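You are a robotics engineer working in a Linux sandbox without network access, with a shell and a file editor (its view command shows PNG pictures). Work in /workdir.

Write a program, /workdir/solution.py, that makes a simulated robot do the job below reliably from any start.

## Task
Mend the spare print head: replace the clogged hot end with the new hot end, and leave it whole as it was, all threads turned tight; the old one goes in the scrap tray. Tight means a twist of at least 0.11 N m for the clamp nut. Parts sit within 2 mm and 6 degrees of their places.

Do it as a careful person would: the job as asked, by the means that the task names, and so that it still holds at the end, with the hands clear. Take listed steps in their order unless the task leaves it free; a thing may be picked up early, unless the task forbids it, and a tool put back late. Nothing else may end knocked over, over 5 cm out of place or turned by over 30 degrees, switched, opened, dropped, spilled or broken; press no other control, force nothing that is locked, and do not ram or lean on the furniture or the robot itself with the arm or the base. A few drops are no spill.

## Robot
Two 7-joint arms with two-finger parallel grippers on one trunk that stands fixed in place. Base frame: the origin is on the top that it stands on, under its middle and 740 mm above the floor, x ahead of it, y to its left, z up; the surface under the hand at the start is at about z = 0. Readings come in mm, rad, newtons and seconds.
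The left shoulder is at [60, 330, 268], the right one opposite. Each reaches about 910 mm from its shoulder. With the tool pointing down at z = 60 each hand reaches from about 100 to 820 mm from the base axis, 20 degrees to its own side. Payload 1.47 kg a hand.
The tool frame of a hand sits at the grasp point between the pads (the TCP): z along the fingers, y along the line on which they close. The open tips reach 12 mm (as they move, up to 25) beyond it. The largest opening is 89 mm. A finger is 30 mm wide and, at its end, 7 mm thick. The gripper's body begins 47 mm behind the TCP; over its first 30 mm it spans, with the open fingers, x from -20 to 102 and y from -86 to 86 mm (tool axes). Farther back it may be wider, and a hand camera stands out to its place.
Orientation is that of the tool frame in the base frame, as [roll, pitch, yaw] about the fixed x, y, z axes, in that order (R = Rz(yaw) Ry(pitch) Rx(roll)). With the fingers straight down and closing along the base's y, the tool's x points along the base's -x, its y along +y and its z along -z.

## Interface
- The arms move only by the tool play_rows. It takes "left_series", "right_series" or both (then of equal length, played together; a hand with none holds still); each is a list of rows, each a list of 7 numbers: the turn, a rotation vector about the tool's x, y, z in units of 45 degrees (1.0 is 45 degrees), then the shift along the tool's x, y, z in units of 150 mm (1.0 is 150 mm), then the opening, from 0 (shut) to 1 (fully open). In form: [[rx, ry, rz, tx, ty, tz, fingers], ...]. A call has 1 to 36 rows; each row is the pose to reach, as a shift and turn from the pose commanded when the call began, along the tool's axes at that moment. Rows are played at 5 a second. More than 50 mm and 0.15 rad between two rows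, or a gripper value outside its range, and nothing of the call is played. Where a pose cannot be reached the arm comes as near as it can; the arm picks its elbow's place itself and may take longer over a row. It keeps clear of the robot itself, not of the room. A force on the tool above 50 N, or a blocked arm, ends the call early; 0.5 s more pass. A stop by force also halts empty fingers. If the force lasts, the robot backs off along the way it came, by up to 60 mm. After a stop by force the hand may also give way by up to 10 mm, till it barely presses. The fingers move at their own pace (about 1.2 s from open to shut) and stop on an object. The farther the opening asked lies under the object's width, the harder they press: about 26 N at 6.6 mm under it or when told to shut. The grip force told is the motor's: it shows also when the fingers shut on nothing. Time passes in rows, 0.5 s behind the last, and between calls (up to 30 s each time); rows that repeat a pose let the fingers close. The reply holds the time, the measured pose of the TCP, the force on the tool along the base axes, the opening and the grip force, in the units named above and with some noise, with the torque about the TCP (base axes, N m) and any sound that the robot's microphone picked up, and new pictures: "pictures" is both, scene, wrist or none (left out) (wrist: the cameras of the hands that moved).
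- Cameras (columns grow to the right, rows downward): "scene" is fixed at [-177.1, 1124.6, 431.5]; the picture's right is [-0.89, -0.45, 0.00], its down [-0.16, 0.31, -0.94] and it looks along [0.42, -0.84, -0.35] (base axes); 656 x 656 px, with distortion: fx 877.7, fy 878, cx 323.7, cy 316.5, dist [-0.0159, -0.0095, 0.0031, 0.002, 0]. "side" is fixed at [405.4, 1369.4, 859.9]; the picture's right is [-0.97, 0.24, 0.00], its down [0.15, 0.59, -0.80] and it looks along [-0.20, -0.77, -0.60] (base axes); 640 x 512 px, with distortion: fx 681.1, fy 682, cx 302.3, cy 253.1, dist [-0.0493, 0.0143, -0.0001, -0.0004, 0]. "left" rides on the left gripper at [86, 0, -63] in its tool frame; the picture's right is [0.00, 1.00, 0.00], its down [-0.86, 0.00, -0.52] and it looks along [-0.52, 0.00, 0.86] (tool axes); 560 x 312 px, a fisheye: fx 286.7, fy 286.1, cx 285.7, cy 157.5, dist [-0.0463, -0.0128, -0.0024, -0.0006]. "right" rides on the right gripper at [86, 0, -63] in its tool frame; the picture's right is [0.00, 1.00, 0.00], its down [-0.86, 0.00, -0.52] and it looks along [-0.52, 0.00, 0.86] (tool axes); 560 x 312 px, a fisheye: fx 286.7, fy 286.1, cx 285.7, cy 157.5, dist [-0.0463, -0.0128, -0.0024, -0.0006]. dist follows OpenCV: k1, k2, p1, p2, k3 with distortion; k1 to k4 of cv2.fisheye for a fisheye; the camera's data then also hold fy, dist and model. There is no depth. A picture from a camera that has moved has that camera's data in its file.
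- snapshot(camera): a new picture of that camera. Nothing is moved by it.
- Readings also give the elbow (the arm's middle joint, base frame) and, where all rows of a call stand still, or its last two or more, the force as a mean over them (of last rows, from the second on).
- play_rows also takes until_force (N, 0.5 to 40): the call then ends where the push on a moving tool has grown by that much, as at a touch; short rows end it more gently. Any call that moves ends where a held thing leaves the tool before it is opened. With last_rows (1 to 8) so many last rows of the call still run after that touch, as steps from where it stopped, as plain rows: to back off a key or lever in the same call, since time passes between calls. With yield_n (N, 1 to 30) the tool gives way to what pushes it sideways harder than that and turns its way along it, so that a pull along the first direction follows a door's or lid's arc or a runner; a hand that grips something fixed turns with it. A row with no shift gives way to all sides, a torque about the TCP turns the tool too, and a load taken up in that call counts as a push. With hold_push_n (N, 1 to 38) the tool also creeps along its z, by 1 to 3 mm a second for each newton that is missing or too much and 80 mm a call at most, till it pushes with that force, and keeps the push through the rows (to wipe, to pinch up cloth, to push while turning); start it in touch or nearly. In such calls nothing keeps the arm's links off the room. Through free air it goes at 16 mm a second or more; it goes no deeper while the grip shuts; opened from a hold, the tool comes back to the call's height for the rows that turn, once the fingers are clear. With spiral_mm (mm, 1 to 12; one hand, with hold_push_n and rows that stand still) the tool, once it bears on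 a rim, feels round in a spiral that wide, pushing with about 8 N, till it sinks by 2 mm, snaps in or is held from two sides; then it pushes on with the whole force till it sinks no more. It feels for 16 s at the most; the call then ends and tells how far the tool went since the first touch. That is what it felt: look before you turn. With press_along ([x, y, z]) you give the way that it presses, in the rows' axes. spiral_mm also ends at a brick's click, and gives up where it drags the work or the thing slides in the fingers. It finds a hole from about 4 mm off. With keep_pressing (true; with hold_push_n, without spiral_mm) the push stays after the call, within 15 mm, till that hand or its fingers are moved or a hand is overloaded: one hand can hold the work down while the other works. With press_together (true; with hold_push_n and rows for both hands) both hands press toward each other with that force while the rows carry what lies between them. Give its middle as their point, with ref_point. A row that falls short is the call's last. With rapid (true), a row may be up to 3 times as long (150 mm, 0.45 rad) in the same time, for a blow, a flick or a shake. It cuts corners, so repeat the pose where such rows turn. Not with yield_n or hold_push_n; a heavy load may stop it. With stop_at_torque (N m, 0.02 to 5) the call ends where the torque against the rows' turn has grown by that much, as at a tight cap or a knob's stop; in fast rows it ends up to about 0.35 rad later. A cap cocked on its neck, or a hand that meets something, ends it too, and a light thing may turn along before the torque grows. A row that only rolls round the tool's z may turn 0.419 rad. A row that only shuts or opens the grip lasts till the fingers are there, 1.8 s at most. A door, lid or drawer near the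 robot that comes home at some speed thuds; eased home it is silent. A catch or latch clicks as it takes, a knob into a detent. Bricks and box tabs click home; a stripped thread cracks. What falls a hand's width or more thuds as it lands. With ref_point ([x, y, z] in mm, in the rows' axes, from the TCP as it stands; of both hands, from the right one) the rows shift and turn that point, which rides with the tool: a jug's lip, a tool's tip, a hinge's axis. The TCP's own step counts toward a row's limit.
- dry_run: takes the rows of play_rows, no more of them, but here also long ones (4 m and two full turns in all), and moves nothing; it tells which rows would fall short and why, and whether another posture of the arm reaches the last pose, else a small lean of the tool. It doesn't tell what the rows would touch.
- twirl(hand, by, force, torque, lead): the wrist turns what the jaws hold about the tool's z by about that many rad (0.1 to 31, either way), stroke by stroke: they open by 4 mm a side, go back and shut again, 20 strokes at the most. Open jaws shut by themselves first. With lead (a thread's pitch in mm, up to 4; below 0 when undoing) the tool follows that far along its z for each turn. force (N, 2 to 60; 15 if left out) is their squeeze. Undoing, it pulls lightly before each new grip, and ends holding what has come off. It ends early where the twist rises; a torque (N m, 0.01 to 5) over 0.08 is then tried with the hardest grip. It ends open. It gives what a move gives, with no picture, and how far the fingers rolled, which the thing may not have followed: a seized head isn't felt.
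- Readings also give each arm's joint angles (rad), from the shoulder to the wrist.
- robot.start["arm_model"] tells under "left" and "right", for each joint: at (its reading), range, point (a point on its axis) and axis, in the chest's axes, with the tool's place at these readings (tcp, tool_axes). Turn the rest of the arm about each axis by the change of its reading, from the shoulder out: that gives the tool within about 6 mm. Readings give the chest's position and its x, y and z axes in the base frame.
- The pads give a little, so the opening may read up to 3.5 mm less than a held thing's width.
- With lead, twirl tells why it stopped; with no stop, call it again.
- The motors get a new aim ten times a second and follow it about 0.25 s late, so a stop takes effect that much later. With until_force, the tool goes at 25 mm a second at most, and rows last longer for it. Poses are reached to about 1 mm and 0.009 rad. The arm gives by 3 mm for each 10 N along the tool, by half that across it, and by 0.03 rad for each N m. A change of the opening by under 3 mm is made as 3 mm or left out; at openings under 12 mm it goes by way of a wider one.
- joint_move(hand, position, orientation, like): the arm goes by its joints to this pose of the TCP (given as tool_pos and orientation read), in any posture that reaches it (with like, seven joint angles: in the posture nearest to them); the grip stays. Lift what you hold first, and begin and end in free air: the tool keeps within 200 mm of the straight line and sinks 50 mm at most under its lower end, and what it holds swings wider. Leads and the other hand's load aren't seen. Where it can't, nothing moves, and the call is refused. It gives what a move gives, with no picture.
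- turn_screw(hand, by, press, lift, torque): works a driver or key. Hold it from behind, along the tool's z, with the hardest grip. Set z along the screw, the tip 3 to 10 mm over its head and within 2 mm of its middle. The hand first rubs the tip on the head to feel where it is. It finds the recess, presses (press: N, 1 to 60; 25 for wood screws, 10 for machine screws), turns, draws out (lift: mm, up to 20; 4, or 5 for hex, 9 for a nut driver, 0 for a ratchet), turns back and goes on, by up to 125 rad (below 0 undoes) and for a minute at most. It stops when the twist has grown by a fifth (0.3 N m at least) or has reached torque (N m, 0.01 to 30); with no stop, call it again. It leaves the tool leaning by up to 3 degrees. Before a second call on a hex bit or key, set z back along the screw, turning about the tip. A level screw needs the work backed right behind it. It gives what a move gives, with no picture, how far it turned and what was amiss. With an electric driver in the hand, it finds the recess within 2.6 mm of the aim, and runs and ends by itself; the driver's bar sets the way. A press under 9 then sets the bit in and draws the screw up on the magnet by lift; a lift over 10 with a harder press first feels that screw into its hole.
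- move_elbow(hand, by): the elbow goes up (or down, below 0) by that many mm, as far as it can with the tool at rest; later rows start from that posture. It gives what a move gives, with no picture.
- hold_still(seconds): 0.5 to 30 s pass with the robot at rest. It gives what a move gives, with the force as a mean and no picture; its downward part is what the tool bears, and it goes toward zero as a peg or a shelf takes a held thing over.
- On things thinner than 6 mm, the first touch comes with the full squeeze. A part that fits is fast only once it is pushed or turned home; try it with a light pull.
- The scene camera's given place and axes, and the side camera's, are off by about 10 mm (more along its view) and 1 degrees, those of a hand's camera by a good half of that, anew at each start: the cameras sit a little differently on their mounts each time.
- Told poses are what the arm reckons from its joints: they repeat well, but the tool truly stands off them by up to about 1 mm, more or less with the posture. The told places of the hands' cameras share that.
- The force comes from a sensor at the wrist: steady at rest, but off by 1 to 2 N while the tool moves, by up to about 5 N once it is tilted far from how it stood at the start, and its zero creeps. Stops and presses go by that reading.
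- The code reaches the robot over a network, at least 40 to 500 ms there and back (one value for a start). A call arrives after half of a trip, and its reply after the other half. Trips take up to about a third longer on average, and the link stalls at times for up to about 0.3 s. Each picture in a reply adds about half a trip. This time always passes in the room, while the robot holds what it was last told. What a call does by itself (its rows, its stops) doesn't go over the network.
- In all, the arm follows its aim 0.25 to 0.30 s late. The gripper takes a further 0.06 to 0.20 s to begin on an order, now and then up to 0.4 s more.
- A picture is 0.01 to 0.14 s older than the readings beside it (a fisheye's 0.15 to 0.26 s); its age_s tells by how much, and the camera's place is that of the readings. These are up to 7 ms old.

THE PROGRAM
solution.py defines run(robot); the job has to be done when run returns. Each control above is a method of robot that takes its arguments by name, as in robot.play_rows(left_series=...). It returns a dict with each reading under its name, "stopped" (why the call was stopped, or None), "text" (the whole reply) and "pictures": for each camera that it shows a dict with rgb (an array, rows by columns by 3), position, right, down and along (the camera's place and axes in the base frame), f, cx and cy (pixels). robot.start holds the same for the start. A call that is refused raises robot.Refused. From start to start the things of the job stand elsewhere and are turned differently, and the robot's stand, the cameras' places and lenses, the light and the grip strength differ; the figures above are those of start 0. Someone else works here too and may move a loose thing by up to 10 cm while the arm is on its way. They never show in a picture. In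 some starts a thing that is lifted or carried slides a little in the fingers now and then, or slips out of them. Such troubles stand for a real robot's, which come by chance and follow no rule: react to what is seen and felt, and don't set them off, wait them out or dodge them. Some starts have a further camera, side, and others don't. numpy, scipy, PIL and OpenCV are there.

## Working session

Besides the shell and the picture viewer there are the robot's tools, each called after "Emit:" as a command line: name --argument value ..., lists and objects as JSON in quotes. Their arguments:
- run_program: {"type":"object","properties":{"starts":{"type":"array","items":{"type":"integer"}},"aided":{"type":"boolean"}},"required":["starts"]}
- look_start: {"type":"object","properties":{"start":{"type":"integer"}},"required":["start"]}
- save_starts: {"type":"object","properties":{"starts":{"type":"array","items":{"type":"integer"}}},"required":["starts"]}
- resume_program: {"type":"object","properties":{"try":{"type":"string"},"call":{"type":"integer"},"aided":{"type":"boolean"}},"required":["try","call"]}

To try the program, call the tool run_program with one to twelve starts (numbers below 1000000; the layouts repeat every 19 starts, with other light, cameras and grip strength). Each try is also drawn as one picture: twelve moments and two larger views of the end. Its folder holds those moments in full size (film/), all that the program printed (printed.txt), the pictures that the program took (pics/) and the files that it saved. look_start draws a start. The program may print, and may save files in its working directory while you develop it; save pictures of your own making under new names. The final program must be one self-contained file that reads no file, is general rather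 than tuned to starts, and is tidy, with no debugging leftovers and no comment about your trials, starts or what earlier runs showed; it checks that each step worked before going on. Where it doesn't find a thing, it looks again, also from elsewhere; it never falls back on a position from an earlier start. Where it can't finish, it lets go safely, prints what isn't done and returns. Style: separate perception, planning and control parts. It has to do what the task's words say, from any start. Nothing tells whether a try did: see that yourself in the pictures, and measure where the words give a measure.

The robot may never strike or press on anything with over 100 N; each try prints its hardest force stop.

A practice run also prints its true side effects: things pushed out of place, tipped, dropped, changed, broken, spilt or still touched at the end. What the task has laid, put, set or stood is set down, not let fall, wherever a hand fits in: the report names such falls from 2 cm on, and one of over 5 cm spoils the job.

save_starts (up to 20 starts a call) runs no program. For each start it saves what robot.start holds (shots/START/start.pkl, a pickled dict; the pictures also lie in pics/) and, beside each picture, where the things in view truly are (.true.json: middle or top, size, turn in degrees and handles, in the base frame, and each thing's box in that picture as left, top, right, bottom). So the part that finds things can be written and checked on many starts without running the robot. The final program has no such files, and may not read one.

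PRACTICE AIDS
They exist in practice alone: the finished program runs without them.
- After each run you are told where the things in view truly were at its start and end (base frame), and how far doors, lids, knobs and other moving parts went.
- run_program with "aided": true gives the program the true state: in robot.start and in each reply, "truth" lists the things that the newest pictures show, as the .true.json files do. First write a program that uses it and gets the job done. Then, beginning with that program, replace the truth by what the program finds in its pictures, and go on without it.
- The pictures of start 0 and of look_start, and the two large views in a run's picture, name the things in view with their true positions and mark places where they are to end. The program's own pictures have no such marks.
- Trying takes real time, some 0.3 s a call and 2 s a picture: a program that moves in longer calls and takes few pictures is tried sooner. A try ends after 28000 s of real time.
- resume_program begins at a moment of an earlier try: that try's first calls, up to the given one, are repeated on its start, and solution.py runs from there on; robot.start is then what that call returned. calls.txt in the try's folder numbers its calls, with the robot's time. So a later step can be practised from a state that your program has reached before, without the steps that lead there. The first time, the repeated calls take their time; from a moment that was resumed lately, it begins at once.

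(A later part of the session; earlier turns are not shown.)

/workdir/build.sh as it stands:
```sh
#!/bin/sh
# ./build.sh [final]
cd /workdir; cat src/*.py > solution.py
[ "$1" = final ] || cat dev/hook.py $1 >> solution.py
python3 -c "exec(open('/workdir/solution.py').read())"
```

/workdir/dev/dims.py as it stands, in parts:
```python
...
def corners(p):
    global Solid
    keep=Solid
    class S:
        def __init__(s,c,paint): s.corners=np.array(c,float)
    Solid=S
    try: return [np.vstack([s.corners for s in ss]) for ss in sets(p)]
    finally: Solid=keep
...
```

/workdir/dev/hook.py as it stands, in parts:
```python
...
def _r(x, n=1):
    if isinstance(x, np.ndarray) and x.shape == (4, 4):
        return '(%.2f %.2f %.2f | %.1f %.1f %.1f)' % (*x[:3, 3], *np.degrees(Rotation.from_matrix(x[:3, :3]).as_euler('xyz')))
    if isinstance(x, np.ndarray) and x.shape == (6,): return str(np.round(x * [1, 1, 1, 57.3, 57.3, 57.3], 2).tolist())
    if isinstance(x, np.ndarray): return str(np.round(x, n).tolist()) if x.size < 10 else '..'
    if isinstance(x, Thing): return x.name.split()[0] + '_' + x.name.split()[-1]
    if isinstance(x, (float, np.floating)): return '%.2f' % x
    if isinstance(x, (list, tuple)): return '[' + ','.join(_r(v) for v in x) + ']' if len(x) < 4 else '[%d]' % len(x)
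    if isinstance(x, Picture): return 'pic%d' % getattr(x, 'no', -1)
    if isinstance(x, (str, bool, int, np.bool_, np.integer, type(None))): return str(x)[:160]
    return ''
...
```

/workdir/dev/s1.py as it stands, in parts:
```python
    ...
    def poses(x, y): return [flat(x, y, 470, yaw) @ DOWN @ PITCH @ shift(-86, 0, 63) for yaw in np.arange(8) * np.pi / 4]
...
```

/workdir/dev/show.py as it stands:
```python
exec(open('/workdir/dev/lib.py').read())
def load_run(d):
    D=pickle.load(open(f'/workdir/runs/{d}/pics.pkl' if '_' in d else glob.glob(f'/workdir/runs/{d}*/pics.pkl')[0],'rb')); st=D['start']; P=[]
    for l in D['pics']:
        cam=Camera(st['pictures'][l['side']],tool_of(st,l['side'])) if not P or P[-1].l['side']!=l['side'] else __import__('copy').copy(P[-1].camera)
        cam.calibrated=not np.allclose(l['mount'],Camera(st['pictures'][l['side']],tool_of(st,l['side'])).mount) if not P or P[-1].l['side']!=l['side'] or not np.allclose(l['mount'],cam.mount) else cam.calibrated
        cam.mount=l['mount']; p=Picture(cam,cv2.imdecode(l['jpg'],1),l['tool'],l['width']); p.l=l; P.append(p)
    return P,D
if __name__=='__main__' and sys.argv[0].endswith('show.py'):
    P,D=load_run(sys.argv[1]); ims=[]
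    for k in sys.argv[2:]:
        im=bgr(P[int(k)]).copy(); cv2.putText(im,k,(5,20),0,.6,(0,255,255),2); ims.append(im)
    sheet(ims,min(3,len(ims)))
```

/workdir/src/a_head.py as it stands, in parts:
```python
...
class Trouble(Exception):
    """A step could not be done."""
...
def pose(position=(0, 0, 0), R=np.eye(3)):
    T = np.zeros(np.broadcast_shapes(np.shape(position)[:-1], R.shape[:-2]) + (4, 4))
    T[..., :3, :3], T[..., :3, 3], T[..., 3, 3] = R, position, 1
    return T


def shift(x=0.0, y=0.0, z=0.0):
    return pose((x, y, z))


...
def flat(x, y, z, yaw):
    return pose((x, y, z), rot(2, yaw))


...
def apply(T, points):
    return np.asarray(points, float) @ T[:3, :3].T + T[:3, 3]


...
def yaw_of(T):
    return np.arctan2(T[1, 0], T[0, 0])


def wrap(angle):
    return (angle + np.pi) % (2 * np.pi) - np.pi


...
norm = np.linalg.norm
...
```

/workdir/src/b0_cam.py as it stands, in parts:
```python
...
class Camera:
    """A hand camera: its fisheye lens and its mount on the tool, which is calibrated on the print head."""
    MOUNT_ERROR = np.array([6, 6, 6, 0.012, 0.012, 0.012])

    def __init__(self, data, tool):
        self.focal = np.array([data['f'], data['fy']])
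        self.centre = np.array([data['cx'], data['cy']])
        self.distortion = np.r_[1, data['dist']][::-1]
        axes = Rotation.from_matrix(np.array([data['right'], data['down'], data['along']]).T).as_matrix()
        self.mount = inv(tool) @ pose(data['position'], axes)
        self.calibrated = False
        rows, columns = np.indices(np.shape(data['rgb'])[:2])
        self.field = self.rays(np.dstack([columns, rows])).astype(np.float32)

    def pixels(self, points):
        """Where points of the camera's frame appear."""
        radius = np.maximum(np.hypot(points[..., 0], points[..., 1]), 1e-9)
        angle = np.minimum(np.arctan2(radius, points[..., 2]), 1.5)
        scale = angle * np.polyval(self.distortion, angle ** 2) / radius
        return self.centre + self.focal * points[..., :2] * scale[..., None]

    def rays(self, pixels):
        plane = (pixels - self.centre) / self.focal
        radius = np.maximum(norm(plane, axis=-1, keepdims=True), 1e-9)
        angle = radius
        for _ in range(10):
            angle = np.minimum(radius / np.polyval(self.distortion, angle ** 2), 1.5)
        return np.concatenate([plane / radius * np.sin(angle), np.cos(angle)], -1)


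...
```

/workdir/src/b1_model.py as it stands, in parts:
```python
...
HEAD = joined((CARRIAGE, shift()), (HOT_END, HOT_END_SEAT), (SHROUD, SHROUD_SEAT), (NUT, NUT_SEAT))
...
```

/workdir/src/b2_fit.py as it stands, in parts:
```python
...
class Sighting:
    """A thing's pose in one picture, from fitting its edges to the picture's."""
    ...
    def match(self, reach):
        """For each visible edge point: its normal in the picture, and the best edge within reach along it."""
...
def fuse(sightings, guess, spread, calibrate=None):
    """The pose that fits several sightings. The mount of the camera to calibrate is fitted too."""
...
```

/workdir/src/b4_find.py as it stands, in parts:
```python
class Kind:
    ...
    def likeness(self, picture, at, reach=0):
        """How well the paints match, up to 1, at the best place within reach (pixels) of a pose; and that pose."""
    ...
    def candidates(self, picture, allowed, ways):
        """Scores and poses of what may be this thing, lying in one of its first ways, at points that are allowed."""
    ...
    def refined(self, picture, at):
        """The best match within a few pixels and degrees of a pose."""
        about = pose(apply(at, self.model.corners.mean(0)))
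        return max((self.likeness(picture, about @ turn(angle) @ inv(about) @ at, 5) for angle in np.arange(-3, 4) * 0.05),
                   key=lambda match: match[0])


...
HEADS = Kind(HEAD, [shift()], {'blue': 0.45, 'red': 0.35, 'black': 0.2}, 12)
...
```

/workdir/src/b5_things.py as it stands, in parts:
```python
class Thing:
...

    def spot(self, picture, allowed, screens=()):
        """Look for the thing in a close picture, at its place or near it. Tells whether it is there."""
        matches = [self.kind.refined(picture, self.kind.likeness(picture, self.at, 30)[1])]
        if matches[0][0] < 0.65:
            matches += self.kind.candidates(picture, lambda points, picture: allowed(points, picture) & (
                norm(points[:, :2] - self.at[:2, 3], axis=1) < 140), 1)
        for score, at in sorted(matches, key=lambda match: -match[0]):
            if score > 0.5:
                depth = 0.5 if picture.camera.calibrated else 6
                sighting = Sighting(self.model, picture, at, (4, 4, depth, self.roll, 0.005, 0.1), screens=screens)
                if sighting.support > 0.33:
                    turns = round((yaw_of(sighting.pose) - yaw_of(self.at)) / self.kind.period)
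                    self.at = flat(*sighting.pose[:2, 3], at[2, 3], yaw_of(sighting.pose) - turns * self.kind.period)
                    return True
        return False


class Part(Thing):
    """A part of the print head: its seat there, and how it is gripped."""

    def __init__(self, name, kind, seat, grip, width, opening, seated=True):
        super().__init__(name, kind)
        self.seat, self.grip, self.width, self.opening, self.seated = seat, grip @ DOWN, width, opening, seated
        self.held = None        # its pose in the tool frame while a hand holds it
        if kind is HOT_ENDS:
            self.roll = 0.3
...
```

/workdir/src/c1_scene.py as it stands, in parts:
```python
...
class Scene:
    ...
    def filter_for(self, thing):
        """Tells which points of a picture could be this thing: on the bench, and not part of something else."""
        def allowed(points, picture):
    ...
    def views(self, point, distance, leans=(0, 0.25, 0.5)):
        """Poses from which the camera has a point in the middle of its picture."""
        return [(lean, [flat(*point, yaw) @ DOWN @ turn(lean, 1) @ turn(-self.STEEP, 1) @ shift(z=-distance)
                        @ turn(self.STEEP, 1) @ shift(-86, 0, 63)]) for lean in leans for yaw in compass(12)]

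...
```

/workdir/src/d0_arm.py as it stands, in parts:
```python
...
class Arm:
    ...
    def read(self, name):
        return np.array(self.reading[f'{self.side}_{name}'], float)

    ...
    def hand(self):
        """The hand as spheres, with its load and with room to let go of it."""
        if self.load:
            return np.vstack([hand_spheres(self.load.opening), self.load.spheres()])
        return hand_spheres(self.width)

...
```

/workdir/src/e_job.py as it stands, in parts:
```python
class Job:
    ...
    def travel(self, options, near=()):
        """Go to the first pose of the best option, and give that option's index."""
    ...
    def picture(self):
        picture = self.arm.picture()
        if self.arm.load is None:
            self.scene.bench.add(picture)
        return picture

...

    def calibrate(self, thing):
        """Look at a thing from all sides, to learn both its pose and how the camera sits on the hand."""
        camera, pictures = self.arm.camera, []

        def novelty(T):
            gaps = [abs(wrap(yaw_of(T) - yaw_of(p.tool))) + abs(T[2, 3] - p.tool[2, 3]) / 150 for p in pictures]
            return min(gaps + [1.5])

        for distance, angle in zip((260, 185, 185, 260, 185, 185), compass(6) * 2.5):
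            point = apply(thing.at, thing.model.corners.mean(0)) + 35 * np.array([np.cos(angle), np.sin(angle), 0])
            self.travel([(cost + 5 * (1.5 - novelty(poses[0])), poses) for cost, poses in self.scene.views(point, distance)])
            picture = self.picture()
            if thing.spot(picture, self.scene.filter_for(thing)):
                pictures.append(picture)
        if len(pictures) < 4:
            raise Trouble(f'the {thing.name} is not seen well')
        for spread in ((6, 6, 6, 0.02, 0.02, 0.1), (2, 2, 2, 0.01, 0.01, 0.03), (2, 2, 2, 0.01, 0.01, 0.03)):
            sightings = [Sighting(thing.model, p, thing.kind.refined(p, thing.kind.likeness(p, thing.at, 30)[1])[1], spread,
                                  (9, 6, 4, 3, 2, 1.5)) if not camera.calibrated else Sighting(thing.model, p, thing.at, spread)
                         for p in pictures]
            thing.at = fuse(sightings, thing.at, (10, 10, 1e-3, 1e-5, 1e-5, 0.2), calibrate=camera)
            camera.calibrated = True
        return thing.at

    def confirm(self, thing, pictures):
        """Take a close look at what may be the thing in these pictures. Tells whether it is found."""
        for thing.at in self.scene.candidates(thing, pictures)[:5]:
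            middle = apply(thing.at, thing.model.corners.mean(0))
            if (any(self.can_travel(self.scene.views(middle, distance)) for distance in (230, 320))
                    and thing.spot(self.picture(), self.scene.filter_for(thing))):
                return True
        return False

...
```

View /workdir/v/a.png

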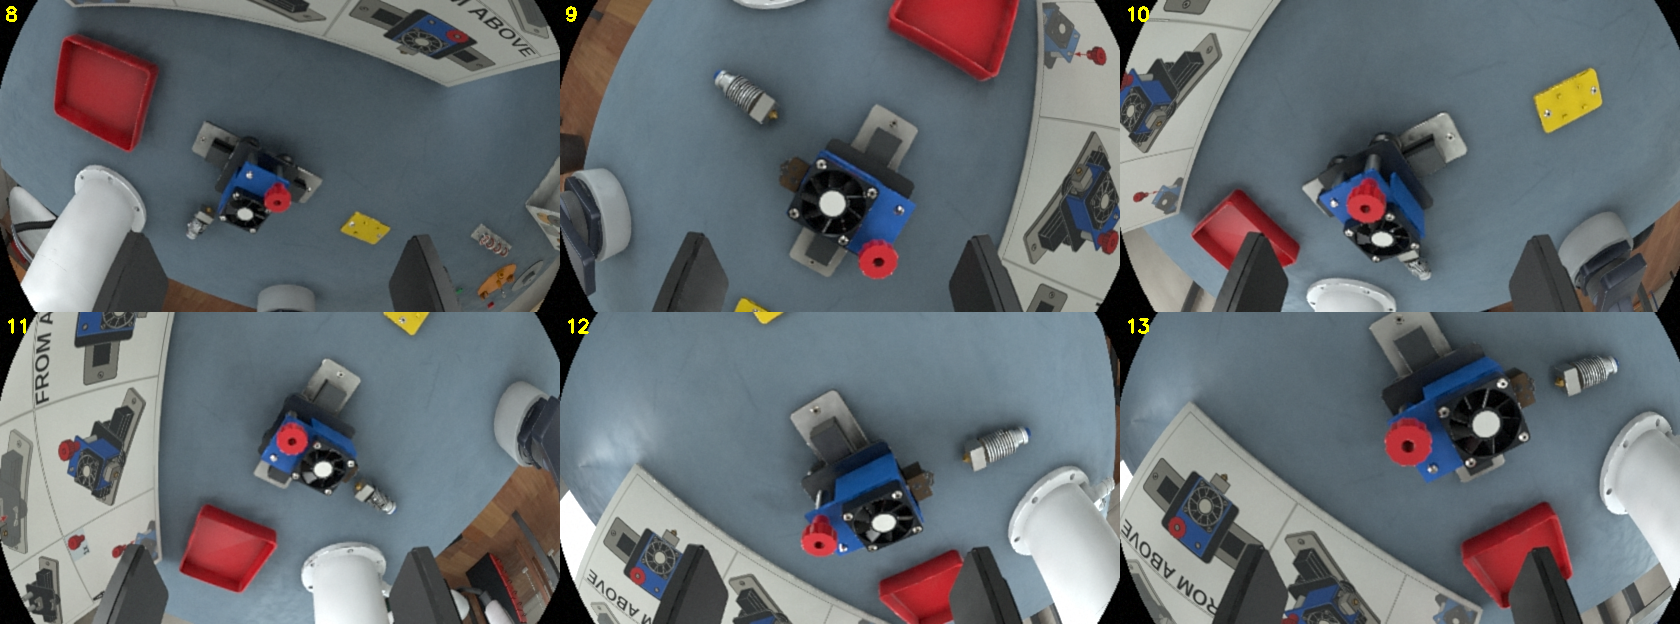

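```bash
cd /workdir/dev; cat > t16.py <<'E'
exec(open('show.py').read())
P,D=load_run('015'); H=flat(231,172,0,0); cam=P[8].camera
for p in P[8:14]:
    p.camera=cam
    sc,at=HEADS.refined(p,HEADS.likeness(p,H,30)[1]); out=f'{sc:.2f} {np.degrees(yaw_of(at)):.1f}'
    for sp,re in(((4,4,6,.005,.005,.1),(5,3.5,2.5,2,1.5)),((6,6,8,.02,.02,.1),(9,6,4,3,2,1.5)),((8,8,10,.02,.02,.1),(12,10,8,6,4,3,2,1.5)),((8,8,10,.01,.01,.1),(10,10,8,8,6,6,4,3,2,1.5))):
        s=Sighting(HEAD,p,at,sp,re); out+=f' | {s.support:.2f} {s.pose[:3,3].round(1)}'
    print(out)
print(cam.mount[:3,3])
E
python3 t16.py
```

```text
0.57 0.0 | 0.63 [231.3 175.6  12. ] | 0.64 [232.  176.   13.1] | 0.64 [232.2 176.   13.3] | 0.64 [232.2 176.   13.3]
0.55 -2.9 | 0.50 [229.6 165.8   8.8] | 0.78 [228.  166.1  14.8] | 0.78 [227.9 166.1  14.8] | 0.78 [227.8 166.1  14.8]
0.48 2.9 | 0.69 [236.4 171.4  13.3] | 0.68 [236.5 171.2  13.4] | 0.68 [236.6 171.2  13.4] | 0.69 [236.5 171.3  13.4]
0.55 0.0 | 0.69 [235.9 167.6  13.4] | 0.70 [236.  167.4  13.7] | 0.70 [236.1 167.3  13.7] | 0.69 [236.1 167.4  13.8]
0.52 -5.7 | 0.28 [237.9 171.3   5.7] | 0.49 [233.6 164.2  13.2] | 0.79 [230.9 163.5  14.3] | 0.79 [231.  163.6  14.3]
0.46 0.0 | 0.23 [232.3 169.6   4.1] | 0.76 [231.1 163.8  14.3] | 0.75 [231.1 163.8  14.3] | 0.75 [231.2 163.8  14.3]
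[ 86.    -1.09 -63.1 ]
```

```bash
cd /workdir; python3 - <<'E'
s=open('src/b5_things.py').read()
old=s[s.index("    def spot("):s.index("class Part(")]
s=s.replace(old,'''    def spot(self, picture, allowed, screens=()):
        """Look for the thing in a close picture, at its place or near it. Gives the sighting, or None."""
        kind, sure = self.kind, picture.camera.calibrated
        matches = [kind.refined(picture, kind.likeness(picture, shift(z=z) @ self.at, 35)[1])
                   for z in ((0,) if sure else (-14, 0, 14))]
        if max(score for score, _ in matches) < 0.65:
            matches += kind.candidates(picture, lambda points, picture: allowed(points, picture) & (
                norm(points[:, :2] - self.at[:2, 3], axis=1) < 140), 1)
        spread, reaches = (((4, 4, 0.5, self.roll, 0.005, 0.1), (6, 4, 3, 2, 1.5)) if sure else
                           ((8, 8, 10, 0.02, 0.02, 0.1), (12, 10, 8, 6, 4, 3, 2, 1.5)))
        for score, at in sorted(matches, key=lambda match: -match[0]):
            if score > 0.5:
                sighting = Sighting(self.model, picture, at, spread, reaches, screens)
                if sighting.support > 0.33:
                    yaw = yaw_of(sighting.pose)
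                    yaw -= kind.period * round((yaw - yaw_of(self.at)) / kind.period)
                    self.at = flat(*sighting.pose[:2, 3], self.at[2, 3], yaw)
                    return sighting
        return None


''')
open('src/b5_things.py','w').write(s)
s=open('src/e_job.py').read()
old=s[s.index("    def calibrate("):s.index("    def confirm(")]
s=s.replace(old,'''    def calibrate(self, thing):
        """Look at a thing from all sides, to learn both its pose and how the camera sits on the hand."""
        camera, visited, sightings = self.arm.camera, [], []

        def sameness(T):
            gaps = [abs(wrap(yaw_of(T) - yaw_of(seen))) + abs(T[2, 3] - seen[2, 3]) / 150 for seen in visited]
            return 1.5 - min(gaps + [1.5])

        while len(sightings) < 6:
            if len(visited) == 12:
                raise Trouble(f'the {thing.name} is not seen well')
            angle, distance = 2.6 * len(visited), 185 if len(visited) % 3 else 260
            point = apply(thing.at, thing.model.corners.mean(0)) + 35 * np.array([np.cos(angle), np.sin(angle), 0])
            self.travel([(cost + 5 * sameness(poses[0]), poses) for cost, poses in self.scene.views(point, distance)])
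            visited.append(self.arm.tool)
            sightings += filter(None, [thing.spot(self.picture(), self.scene.filter_for(thing))])
        for _ in range(3):
            thing.at = fuse(sightings, thing.at, (10, 10, 1e-3, 1e-5, 1e-5, 0.2), calibrate=camera)
            sightings = [Sighting(thing.model, s.picture, thing.at, (2, 2, 2, 0.01, 0.01, 0.03)) for s in sightings]
        camera.calibrated = True
        return thing.at

''')
open('src/e_job.py','w').write(s)
s=open('src/b0_cam.py').read()
s=s.replace("np.array([6, 6, 6, 0.012, 0.012, 0.012])","np.array([8, 8, 8, 0.012, 0.012, 0.012])")
open('src/b0_cam.py','w').write(s)
s=open('dev/hook.py').read()
s=s.replace("    if isinstance(x, Picture)","    if isinstance(x, Sighting): return 'S'\n    if isinstance(x, Picture)")
open('dev/hook.py','w').write(s)
E
./build.sh
```

```text
(no output)
```

Emit:
run_program --starts '[9]' --aided true

```text
start 9: the program ran to its end; ended at 866 s after 446 calls; force stops 0; side effects: none; picture: runs/016_start9/film.png
truly, at the start (base frame, mm): new hot end middle [117.0, 197.0, 11.0], turned 85.0 degrees; fan shroud middle [228.0, 170.0, 50.0], turned -90.0 degrees; clamp nut middle [253.0, 156.0, 70.0], turned -90.0 degrees; clogged hot end middle [209.0, 170.0, 44.0], turned -90.0 degrees; scrap top [230.0, 370.0, 4.0], turned -87.0 degrees; leaflet middle [453.0, 274.0, 133.0], turned -75.0 degrees; scrap tray middle [230.0, 370.0, 13.0], turned -87.0 degrees; ball bearing middle [290.0, -214.0, 16.0], turned -90.0 degrees
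truly, at the end (base frame, mm): new hot end middle [209.0, 170.0, 44.0], turned -90.0 degrees; fan shroud middle [228.0, 170.0, 50.0], turned -90.0 degrees; clamp nut middle [253.0, 156.0, 73.0], turned 113.0 degrees; clogged hot end middle [228.0, 369.0, 15.0], turned 4.0 degrees; scrap top [230.0, 370.0, 4.0], turned -87.0 degrees; leaflet middle [453.0, 274.0, 133.0], turned -75.0 degrees; scrap tray middle [230.0, 370.0, 13.0], turned -87.0 degrees; platter middle [260.0, -680.0, 11.0], turned -90.0 degrees; leaflet middle [479.0, -480.0, 133.0], turned -90.0 degrees
Stopped: the clamp nut is not tight. Not done: put on the clamp nut and tighten it.
calls 446 pics 43 real 894 cpu 78
```

```bash
cd /workdir; grep -v '#' runs/016_start9/log.txt | cut -c1-150 | sed -n '14,200p' | grep -v shut_on
```

```text
 calibrate print_head -> (229.93 170.07 0.00 | 0.0 0.0 0.1) (81.70 3.09 -48.82 | -31.4 0.0 89.9)
  travel [36] -> 1 q [-0.39, -0.85, 0.74, 2.59, 0.55, 1.29, 0.51]
  spot pic8  -> S (233.62 176.78 -0.00 | 0.0 0.0 0.4) sup 0.66
  travel [36] -> 28 q [-0.52, -0.91, 1.27, 2.5, 0.55, 1.54, 2.31]
  spot pic9  -> S (227.84 166.32 -0.00 | 0.0 0.0 0.0) sup 0.76
  travel [36] -> 11 q [0.23, -0.64, 0.56, 2.77, 0.4, 0.98, -0.06]
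  spot pic10  -> S (236.44 171.07 -0.00 | 0.0 0.0 -0.0) sup 0.70
  travel [36] -> 9 q [0.79, -0.78, -0.03, 2.72, -0.03, 1.19, -0.79]
  spot pic11  -> S (233.74 164.91 -0.00 | 0.0 0.0 0.1) sup 0.71
  travel [36] -> 7 q [0.94, -0.71, -0.02, 2.88, -0.02, 0.97, -1.69]
  spot pic12  -> S (228.14 163.63 -0.00 | 0.0 0.0 -0.4) sup 0.70
  travel [36] -> 2 q [0.73, -0.68, -0.13, 2.86, -0.1, 0.96, 1.73]
  spot pic13  -> S (228.26 176.20 -0.00 | 0.0 0.0 -0.0) sup 0.69
 confirm new_end [16] -> True 
  travel [36] -> 26 q [1.04, -0.74, 0.65, 2.82, 0.14, 1.39, 2.46]
  spot pic14  -> S (116.89 197.04 10.91 | 0.0 0.0 174.6) sup 0.71
 confirm scrap_tray [17] -> True 
  travel [36] -> 28 q [0.54, -0.62, -0.19, 2.82, -0.42, 1.37, 2.67]
  spot pic15  -> S (230.10 370.33 0.00 | 0.0 0.0 93.0) sup 1.00
shift_part clamp_nut  -> None 
 unscrew  -> None 
  reach_over_nut  -> [(-0.00 0.00 38.50 | 180.0 0.0 -80.0),-2.60] 
   travel [90] [print_head] -> 14 q [1.69, -1.03, -0.94, 2.81, -0.82, 1.25, 0.02]
  home_in clamp_nut (-0.00 0.00 38.50 | 180.0 0.0 -80.0) -> True 
   sight_head pic16 -> (229.83 170.06 -0.01 | -0.0 0.0 0.1) 
   sight_head pic17 -> (229.94 170.10 -0.05 | -0.0 0.0 0.1) 
 park clamp_nut -> True 
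  carry_over clamp_nut [240] -> [(320.00 90.00 0.00 | 0.0 0.0 90.0),pic18] 
   travel [240] [] -> 26 q [1.32, -0.3, -0.57, 2.58, -0.22, 0.84, 2.49]
   measure_held pic18 -> True [-1.0, 0.05, 2.86, -0.02, 0.93, 0.03] sup 0.62
  set_down clamp_nut (320.00 90.00 0.00 | 0.0 0.0 90.0) -> True 
   lower (320.06 90.42 35.65 | -180.0 -0.9 90.0) 5 2 -> -0.65 
  spot pic19  -> S (320.95 90.81 0.00 | 0.0 0.0 90.3) sup 0.74
shift_part fan_shroud  -> None 
 pick fan_shroud -> None 
  travel [[0,[(215.93 170.05 140.00 | -180.0 0.0 0.1),(215.93 170.05 68.00 | -180.0 0.0 0.1)]]] [print_head] -> 0 q [2.3, -0.69, -1.09, 2.6, 2.42, -1.
  home_in fan_shroud (-14.00 -0.00 37.00 | 180.0 0.0 0.0) -> True 
   sight_head pic20 -> (229.68 169.86 -0.07 | 0.0 -0.0 0.1) 
   sight_head pic21 -> (229.82 169.89 -0.23 | 0.0 -0.0 0.0) 
 park fan_shroud -> True 
  carry_over fan_shroud [240] -> [(140.00 84.00 0.00 | 0.0 0.0 90.0),pic22] 
   travel [240] [] -> 2 q [-0.28, 0.34, 1.78, 2.38, 2.7, -0.89, 0.22]
   measure_held pic22 -> True [0.04, 0.12, 0.84, -0.09, 0.02, 0.16] sup 0.70
  set_down fan_shroud (140.00 84.00 0.00 | 0.0 0.0 90.0) -> True 
   lower (140.14 69.94 36.15 | -179.9 -0.0 89.8) 5 2 -> -0.05 
  spot pic23  -> S (140.23 84.14 0.00 | 0.0 0.0 89.8) sup 0.77
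shift_part clogged_end  -> None 
 pick clogged_end -> None 
  travel [[0,[(209.43 170.04 140.00 | -180.0 0.0 0.1),(209.43 170.04 63.50 | -180.0 0.0 0.1)]]] [print_head] -> 0 q [-0.78, 0.78, 2.05, 2.62, 2.37, -1
  home_in clogged_end (0.00 -0.00 19.50 | 180.0 0.0 0.0) -> True 
   sight_head pic24 -> (230.10 170.34 -0.60 | -0.0 -0.0 0.0) 
   sight_head pic25 -> (229.91 170.45 -0.14 | -0.0 0.0 0.1) 
 scrap clogged_end -> True 
  carry_over clogged_end [36] [scrap_tray] -> [(230.10 370.33 14.91 | 0.0 0.0 93.0),pic26] 
   travel [36] [scrap_tray] -> 0 q [0.79, -0.56, -0.72, 2.71, 2.69, -0.93, -1.08]
   measure_held pic26 -> True [0.01, 0.5, 0.24, 6.83, -1.51, -0.54] sup 0.56
  spot pic26  [[,(229.46 370.42 121.44 | 6.9 -1.6 92.3)]] -> S (230.42 370.04 0.00 | 0.0 0.0 93.3) sup 0.91
  set_down clogged_end (230.42 370.04 14.91 | 0.0 0.0 93.3) -> True 
   lower (229.55 370.48 34.15 | 176.0 1.5 93.8) 5 2 -> 0.05 
shift_part new_end  -> None 
 pick new_end -> None 
  travel [5] [new_end] -> 0 q [1.98, -0.61, -0.52, 2.79, 2.78, -0.93, 1.67]
  home_in new_end (0.00 0.00 19.50 | 180.0 0.0 0.0) -> True 
   spot pic28  -> S (117.87 197.03 10.91 | 0.0 0.0 175.0) sup 0.55
   spot pic29  -> S (124.32 196.46 10.91 | 0.0 0.0 175.5) sup 0.38
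 fit_hot_end new_end -> True 
  carry_over new_end [[0,(209.43 170.04 44.00 | 0.0 0.0 0.1)]] [print_head] -> [(209.43 170.04 44.00 | 0.0 0.0 0.1),pic30] 
   travel [[0,[(209.43 170.04 140.00 | -180.0 0.0 0.1),(209.43 170.04 63.50 | -180.0 0.0 0.1)]]] [print_head] -> 0 q [2.3, -0.7, -1.07, 2.61, 2.43, -1
   measure_held pic30 -> True [7.98, 0.42, -2.06, 4.22, -4.76, -0.07] sup 0.50
  insert new_end (-20.50 0.00 44.00 | 0.0 0.0 0.0) -> (229.90 170.15 -0.08 | -0.0 0.0 0.0) 
   measure_held pic31 -> True [8.25, 0.52, -1.03, 2.37, -3.98, -0.43] sup 0.51
   sight_head pic31 -> (229.90 170.15 -0.08 | -0.0 0.0 0.0) 
   lower (202.60 170.41 64.98 | 177.6 4.0 0.4) 12 1.20 -> 0.72 
  let_go_seated new_end -> [-0.1, -0.02, -0.06, -1.27, 0.6, 0.04] 
   inspect new_end -> [-0.1, -0.02, -0.06, -1.27, 0.6, 0.04] 
    sight_head pic32 -> (230.20 170.39 -0.14 | -0.0 0.0 0.1) 
shift_part fan_shroud  -> None 
 pick fan_shroud -> None 
  travel [[0,[(140.18 70.14 140.00 | 180.0 0.0 89.8),(140.18 70.14 37.00 | 180.0 0.0 89.8)]]] [fan_shroud] -> 0 q [-0.14, 0.73, 1.84, 2.44, 2.33, -1.0
  home_in fan_shroud (-14.00 0.00 37.00 | 180.0 0.0 0.0) -> True 
   spot pic33  -> S (140.22 84.31 0.00 | 0.0 0.0 89.9) sup 0.83
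   spot pic34  -> S (140.02 84.22 0.00 | 0.0 0.0 89.6) sup 0.75
 fit_shroud fan_shroud -> True 
  carry_over fan_shroud [[0,(229.93 170.07 31.00 | 0.0 0.0 0.1)]] [print_head] -> [(229.93 170.07 31.00 | 0.0 0.0 0.1),pic35] 
   travel [[0,[(215.93 170.05 140.00 | -180.0 0.0 0.1),(215.93 170.05 68.00 | -180.0 0.0 0.1)]]] [print_head] -> 0 q [-0.83, 0.69, 2.04, 2.59, 2.42, -
   measure_held pic35 -> True [-1.3, 0.14, -4.35, -0.07, 2.95, 0.06] sup 0.22
  insert fan_shroud (0.00 0.00 31.00 | 0.0 0.0 0.0) -> (230.06 170.03 -0.09 | -0.0 0.0 0.1) 
   measure_held pic36 -> True [-1.27, 0.13, -4.33, -0.12, 2.98, 0.07] sup 0.72
   sight_head pic36 -> (230.06 170.03 -0.09 | -0.0 0.0 0.1) 
   lower (215.21 169.82 71.53 | -179.9 -3.0 -0.0) 12 1.20 -> 0.07 
  let_go_seated fan_shroud -> [0.73, 0.03, 0.54, 0.49, -0.74, -0.21] 
   inspect fan_shroud -> [0.73, 0.03, 0.54, 0.49, -0.74, -0.21] 
    sight_head pic37 -> (230.25 170.21 -0.23 | 0.0 0.0 0.1) 
shift_part clamp_nut  !! Trouble('the clamp nut is not tight')
 pick clamp_nut -> None 
  travel [12] [clamp_nut] -> 9 q [-0.35, 0.8, 1.55, 2.12, 2.26, -1.18, -1.51]
  home_in clamp_nut (0.00 0.00 38.50 | 180.0 0.0 -90.0) -> True 
   spot pic38  -> S (320.73 90.66 0.00 | 0.0 0.0 90.1) sup 0.94
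   spot pic39  -> S (321.10 90.88 0.00 | 0.0 0.0 90.2) sup 0.78
 fit_nut clamp_nut !! Trouble('the clamp nut is not tight')
  reach_over_nut  -> [(-0.00 0.00 38.50 | 180.0 0.0 60.0),2.60] 
   travel [90] [print_head] -> 3 q [-0.71, 0.77, 1.89, 2.49, 2.31, -1.12, -0.36]
  measure_held pic40 -> True [-0.39, 0.11, 1.86, -0.43, -0.03, 90.03] sup 0.60
  insert clamp_nut (23.00 -14.00 59.00 | 0.0 0.0 60.0) -> (230.12 169.96 -0.13 | 0.0 0.0 0.2) 
   measure_held pic41 -> True [-0.38, 0.15, 1.62, -0.48, 0.4, 90.04] sup 0.68
   sight_head pic41 -> (230.12 169.96 -0.13 | 0.0 0.0 0.2) 
   lower (253.28 155.39 100.74 | -179.4 0.1 -29.8) 12 1.20 -> -0.04 
  inspect clamp_nut -> [0.94, 0.65, 5.04, -0.13, 1.41, -0.12] 
   sight_head pic42 -> (230.19 169.97 -0.07 | 0.0 0.0 0.1) 
withdraw  -> None 
 travel [36] -> 1 q [-0.98, 0.84, 2.04, 2.32, 2.39, -1.37, -1.19]
```

```bash
cd /workdir; awk '/fit_nut/{f=1} f' runs/016_start9/log.txt | grep '#' | grep -v 'p3 ' | cut -c1-230 | sed 's/ q \[[^]]*\]//' | head -60
```

```text
   #393 t739 p14 [253.0, 155.2, 123.8] yaw -30 w 20.9 F [-0.5, -0.4, -0.1] Mz 0.01 left joints allow a turn about the tool's z of: [1.571, -5.76]
    #399 t750 p25 {'until': 3.5}[253.6, 155.9, 100.7] yaw -30 w 20.9 F [-0.1, -0.4, 0.1] Mz 0.03 left joints allow a turn about the tool's z of: [1.571, -5.76] stopped in row 23 (left hand)
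  #400 t754 p28 {'stop_': 0.1}[252.4, 155.4, 100.4] yaw -121 w 20.9 F [2.4, 2.7, -0.6] Mz 0.03 left hand out of reach, approached as far as the arm can: row 17 (row 17: joint 6, 7 at its en
  #403 t758 p8 [250.6, 154.7, 96.8] yaw -122 w 30.7 F [-0.2, -0.6, -0.2] Mz 0.01 left hand out of reach, approached as far as the arm can: row 1 (row 1: joint 6, 7 at its end (1 is at the s
  #405 t761 p21 {'stop_': 0.07}[251.5, 154.3, 96.7] yaw -122 w 20.9 F [5.6, -4.1, -0.3] Mz 0.00 left hand out of reach, approached as far as the arm can: row 1 (row 1: joint 6, 7 at its end
  #408 t767 p9 [249.6, 154.6, 98.0] yaw 27 w 30.5 F [-0.3, -0.3, -0.3] Mz 0.01 left joints allow a turn about the tool's z of: [2.443, -4.887]
  #410 t777 p21 {'stop_': 0.07}[254.1, 158.4, 97.5] yaw -122 w 20.9 F [12.0, 9.4, -0.3] Mz 0.05 left joints allow a turn about the tool's z of: [0.0, -6.283]
  #413 t783 p9 [249.8, 154.4, 97.4] yaw 27 w 30.7 F [-0.3, -0.7, -0.4] Mz 0.01 left joints allow a turn about the tool's z of: [2.443, -4.887]
  #415 t789 p21 {'stop_': 0.07}[250.2, 158.6, 97.1] yaw -47 w 21.1 F [-0.2, 0.3, -0.4] Mz -0.01 left joints allow a turn about the tool's z of: [1.222, -6.109] stopped in row 11 (left hand)
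  #418 t794 p7 [253.2, 155.6, 97.4] yaw 60 w 30.7 F [-0.3, -0.6, -0.7] Mz 0.01 left joints allow a turn about the tool's z of: [3.142, -4.189]
  #420 t803 p32 {'stop_': 0.22}[252.6, 156.3, 97.0] yaw -9 w 20.9 F [-4.2, -0.9, 0.2] Mz 0.02 left joints allow a turn about the tool's z of: [1.92, -5.411]
  #423 t808 p5 [253.1, 155.7, 98.2] yaw 60 w 30.5 F [-0.2, -0.7, -0.5] Mz 0.01 left joints allow a turn about the tool's z of: [3.142, -4.189]
  #425 t817 p32 {'stop_': 0.22}[252.9, 156.2, 97.8] yaw -8 w 21.1 F [-4.2, -0.1, 2.8] Mz 0.00 left joints allow a turn about the tool's z of: [1.92, -5.411]
  #428 t822 p5 [253.3, 155.8, 97.2] yaw 60 w 30.7 F [-0.4, -0.7, -0.5] Mz 0.01 left joints allow a turn about the tool's z of: [3.142, -4.189]
  #430 t830 p29 {'stop_': 0.132}[252.8, 156.1, 97.1] yaw 15 w 20.9 F [0.1, -0.5, -0.6] Mz 0.01 left joints allow a turn about the tool's z of: [2.269, -5.061]
  #433 t835 p4 [253.6, 155.5, 97.0] yaw 60 w 30.5 F [-0.1, -0.8, -0.5] Mz 0.02 left joints allow a turn about the tool's z of: [3.142, -4.189]
  #435 t843 p29 {'stop_': 0.132}[252.9, 156.3, 97.0] yaw 14 w 20.9 F [0.0, -0.7, -0.6] Mz 0.00 left joints allow a turn about the tool's z of: [2.269, -5.061]
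  #438 t848 p5 [253.3, 155.8, 97.5] yaw 60 w 30.7 F [-0.1, -0.7, -0.4] Mz 0.01 left joints allow a turn about the tool's z of: [3.142, -4.189]
  #440 t856 p29 {'stop_': 0.132}[253.2, 156.0, 97.3] yaw 14 w 20.9 F [-0.2, -0.9, -0.4] Mz 0.01 left joints allow a turn about the tool's z of: [2.269, -5.061]
   #442 t860 p6 [252.8, 155.9, 127.3] yaw 14 w 30.7 F [-0.3, -0.7, -0.6] Mz 0.02 left joints allow a turn about the tool's z of: [2.269, -5.061]
```

```bash
cd /workdir; awk '/ unscrew/{f=1} / park /{f=0} f' runs/016_start9/log.txt | grep '#' | sed 's/ q \[[^]]*\]//; s/left joints allow[^]]*\]//' | cut -c1-150 | sed -n '1,22p;62,200p'; head -3 runs/016_start9/calls.txt | cut -c1-200; python3 dev/show.py 016 26 28 29 30 31 39
```

```text
  #78 t132 p3 [247.0, 339.4, 145.3] yaw 120 w 30.7 F [0.6, -0.3, -0.9] Mz 0.03 
   #87 t151 p3 {'until': 8}[253.2, 156.1, 132.5] yaw -80 w 30.7 F [-0.1, -0.2, -0.3] Mz 0.00 
   #88 t153 p3 [253.2, 156.1, 132.6] yaw -80 w 30.7 F [-0.2, 0.1, -0.2] Mz 0.00 
   #89 t154 p3 [252.1, 156.1, 132.4] yaw -80 w 30.7 F [-0.1, -0.1, -0.1] Mz 0.00 
   #92 t158 p3 {'until': 8}[252.2, 156.2, 109.7] yaw -80 w 30.7 F [-0.1, 0.0, -0.1] Mz 0.00 
   #93 t159 p3 [253.3, 156.1, 109.7] yaw -80 w 30.7 F [-0.2, -0.1, -0.4] Mz 0.00 
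   #94 t160 p3 [253.0, 156.1, 108.3] yaw -80 w 30.7 F [-0.2, -0.1, 0.0] Mz -0.01 
   #95 t163 p11 {'until': 5}[252.9, 155.8, 97.1] yaw -80 w 30.7 F [0.0, 0.1, -0.1] Mz 0.00 
   #96 t165 p3 [253.0, 155.8, 97.2] yaw -80 w 20.9 F [-0.3, -0.1, 0.0] Mz -0.01 
  #97 t170 p21 [253.4, 156.3, 97.6] yaw 69 w 20.9 F [2.5, 2.1, -1.1] Mz -0.02 
  #98 t172 p3 [253.4, 156.3, 97.6] yaw 69 w 30.7 F [-0.2, -0.4, -0.3] Mz 0.00 
   #99 t174 p3 [253.4, 156.3, 97.6] yaw 69 w 20.9 F [0.2, -0.3, -0.4] Mz -0.01 
  #100 t175 p26 {'until': 4}[253.4, 156.4, 97.6] yaw 69 w 20.9 F [0.4, 0.1, -0.3] Mz -0.01  stopped in row 3 (left hand): the force on the tool change
  #101 t177 p3 [253.3, 155.4, 97.6] yaw 69 w 30.7 F [0.0, -0.1, -0.4] Mz 0.00 
  #102 t178 p3 [252.3, 155.5, 97.6] yaw 69 w 30.7 F [-0.1, 0.0, -0.3] Mz 0.00 
  #103 t181 p9 [252.7, 155.3, 97.3] yaw -80 w 30.7 F [0.2, 0.3, -0.4] Mz -0.01 
   #104 t182 p3 [253.3, 155.5, 97.3] yaw -80 w 21.1 F [2.3, 1.1, -0.2] Mz -0.01 
  #105 t187 p21 [253.2, 156.7, 97.8] yaw 69 w 21.1 F [6.2, 2.4, -0.4] Mz 0.00 
  #106 t190 p3 [253.3, 156.7, 97.7] yaw 69 w 30.7 F [0.2, 0.0, -0.5] Mz -0.01 
   #107 t192 p3 [253.3, 156.7, 97.7] yaw 69 w 21.1 F [0.2, 0.0, -0.2] Mz -0.01 
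  #108 t193 p26 {'until': 4}[253.3, 156.6, 97.8] yaw 69 w 21.1 F [1.9, 3.0, -0.1] Mz -0.01  stopped in row 3 (left hand): the force on the tool change
  #109 t195 p3 [252.2, 155.7, 97.8] yaw 69 w 30.7 F [0.0, 0.2, -0.2] Mz 0.00 
  #149 t288 p3 [253.2, 157.5, 97.4] yaw 69 w 30.7 F [0.2, 0.0, -0.5] Mz 0.00 
  #150 t290 p9 [253.1, 157.2, 97.4] yaw -80 w 30.7 F [0.3, -0.1, 0.1] Mz 0.01 
   #151 t292 p3 [253.0, 157.2, 97.3] yaw -80 w 20.9 F [0.0, 0.1, 0.0] Mz 0.00 
  #152 t297 p21 [252.8, 155.0, 97.6] yaw 69 w 20.9 F [0.5, -7.7, -2.6] Mz 0.02 
  #153 t299 p3 [252.8, 155.0, 97.6] yaw 69 w 30.7 F [0.1, -0.2, -0.3] Mz 0.01 
  #154 t300 p3 [252.8, 157.1, 97.5] yaw 69 w 30.7 F [0.1, -0.2, -0.3] Mz 0.01 
  #155 t303 p9 [252.7, 157.2, 97.3] yaw -80 w 30.7 F [0.0, 0.1, -0.3] Mz 0.01 
   #156 t305 p3 [252.7, 157.3, 97.2] yaw -80 w 21.1 F [0.4, 0.5, -0.4] Mz 0.00 
  #157 t310 p21 [252.6, 155.1, 97.7] yaw 69 w 20.9 F [-0.9, -7.7, -1.5] Mz -0.01 
  #158 t312 p3 [252.6, 155.1, 97.6] yaw 69 w 30.7 F [0.2, -0.1, -0.2] Mz 0.01 
  #159 t313 p3 [252.9, 157.1, 97.6] yaw 69 w 30.7 F [0.0, -0.1, -0.3] Mz 0.00 
  #160 t316 p9 [253.0, 156.9, 97.3] yaw -80 w 30.7 F [0.0, -0.2, 0.0] Mz 0.01 
   #161 t318 p3 [253.0, 156.9, 97.2] yaw -80 w 21.1 F [-0.2, 0.0, -0.2] Mz 0.00 
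  #162 t323 p21 [252.8, 155.4, 97.7] yaw 69 w 21.1 F [-1.0, -6.8, -0.8] Mz 0.00 
  #163 t325 p3 [252.8, 155.4, 97.6] yaw 69 w 30.5 F [0.2, 0.1, 0.0] Mz 0.00 
   #164 t327 p3 [252.8, 155.4, 97.6] yaw 69 w 21.1 F [0.0, 0.0, 0.1] Mz 0.00 
  #165 t328 p26 {'until': 4}[252.8, 155.4, 97.5] yaw 69 w 21.1 F [-0.5, -3.5, -0.1] Mz 0.00  stopped in row 2 (left hand): the force on the tool chang
  #166 t330 p3 [253.0, 156.4, 97.4] yaw 69 w 30.5 F [0.1, 0.0, -0.3] Mz 0.01 
  #167 t331 p3 [253.4, 157.7, 97.4] yaw 69 w 30.5 F [0.2, -0.2, -0.4] Mz 0.01 
  #168 t333 p9 [253.6, 158.0, 97.3] yaw -80 w 30.5 F [-0.2, -0.1, -0.2] Mz 0.01 
   #169 t335 p3 [253.0, 157.9, 97.2] yaw -80 w 20.9 F [-2.5, -1.0, 0.0] Mz 0.01 
  #170 t340 p21 [252.4, 154.4, 97.6] yaw 69 w 20.9 F [-2.4, -14.5, -3.8] Mz 0.02 
  #171 t342 p3 [252.4, 154.4, 97.6] yaw 69 w 30.7 F [0.1, -0.2, -0.1] Mz 0.01 
  #172 t343 p3 [252.7, 157.3, 97.4] yaw 69 w 30.7 F [-0.1, -0.4, -0.2] Mz 0.01 
  #173 t346 p9 [252.9, 157.4, 97.4] yaw -80 w 30.7 F [0.1, 0.0, -0.2] Mz 0.01 
   #174 t348 p3 [252.7, 157.5, 97.3] yaw -80 w 21.1 F [-0.3, -0.3, -0.2] Mz 0.00 
  #175 t353 p21 [252.6, 154.7, 98.0] yaw 69 w 21.1 F [-3.7, -11.1, -0.6] Mz 0.03 
  #176 t355 p3 [252.7, 154.7, 98.0] yaw 69 w 30.7 F [0.4, -0.1, -0.3] Mz 0.01 
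   #177 t357 p3 [252.6, 154.7, 98.0] yaw 69 w 21.1 F [0.2, -0.3, -0.1] Mz 0.01 
  #178 t358 p26 {'until': 4}[252.6, 154.8, 98.0] yaw 69 w 21.1 F [-0.1, -0.5, -0.2] Mz 0.01  stopped in row 2 (left hand): the force on the tool chang
  #179 t360 p3 [252.6, 154.7, 98.0] yaw 69 w 30.7 F [0.1, -0.2, -0.2] Mz 0.01 
  #180 t361 p3 [252.7, 155.9, 97.8] yaw 69 w 30.7 F [0.4, 0.1, -0.3] Mz 0.01 
  #181 t363 p9 [252.9, 156.4, 97.4] yaw -80 w 30.7 F [0.2, -0.2, -0.2] Mz 0.00 
   #182 t365 p3 [253.1, 156.3, 97.2] yaw -80 w 20.9 F [1.3, 0.4, 0.0] Mz -0.01 
  #183 t371 p21 [253.2, 155.9, 97.7] yaw 69 w 20.9 F [1.5, -1.1, -3.3] Mz 0.03 
  #184 t373 p3 [253.1, 156.0, 98.9] yaw 69 w 30.5 F [0.1, -0.2, -0.1] Mz 0.01 
  #185 t375 p3 [253.0, 156.1, 98.1] yaw 69 w 30.5 F [0.4, -0.2, 0.1] Mz 0.01 
  #186 t377 p9 [252.9, 156.2, 97.0] yaw -80 w 30.7 F [0.3, -0.4, 0.1] Mz 0.01 
   #187 t379 p3 [253.1, 156.3, 97.0] yaw -80 w 20.9 F [1.0, -0.1, -0.2] Mz 0.00 
  #188 t384 p21 [253.0, 155.7, 98.3] yaw 69 w 20.9 F [0.1, -0.2, -0.2] Mz 0.01 
  #189 t386 p3 [252.8, 155.9, 98.5] yaw 69 w 30.5 F [-0.3, -0.2, -0.4] Mz 0.01 
   #190 t388 p3 [252.9, 155.9, 98.5] yaw 69 w 20.9 F [0.0, -0.1, -0.2] Mz 0.01 
  #191 t393 p26 {'until': 4}[253.1, 156.3, 110.4] yaw 69 w 20.9 F [0.3, -0.1, -0.3] Mz 0.01 
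  #192 t395 p4 [253.1, 155.8, 139.9] yaw 69 w 20.9 F [-0.1, -0.3, -0.3] Mz 0.01 
1 1.7 s joint_move
2 3.0 s joint_move
3 4.2 s hold_still
```

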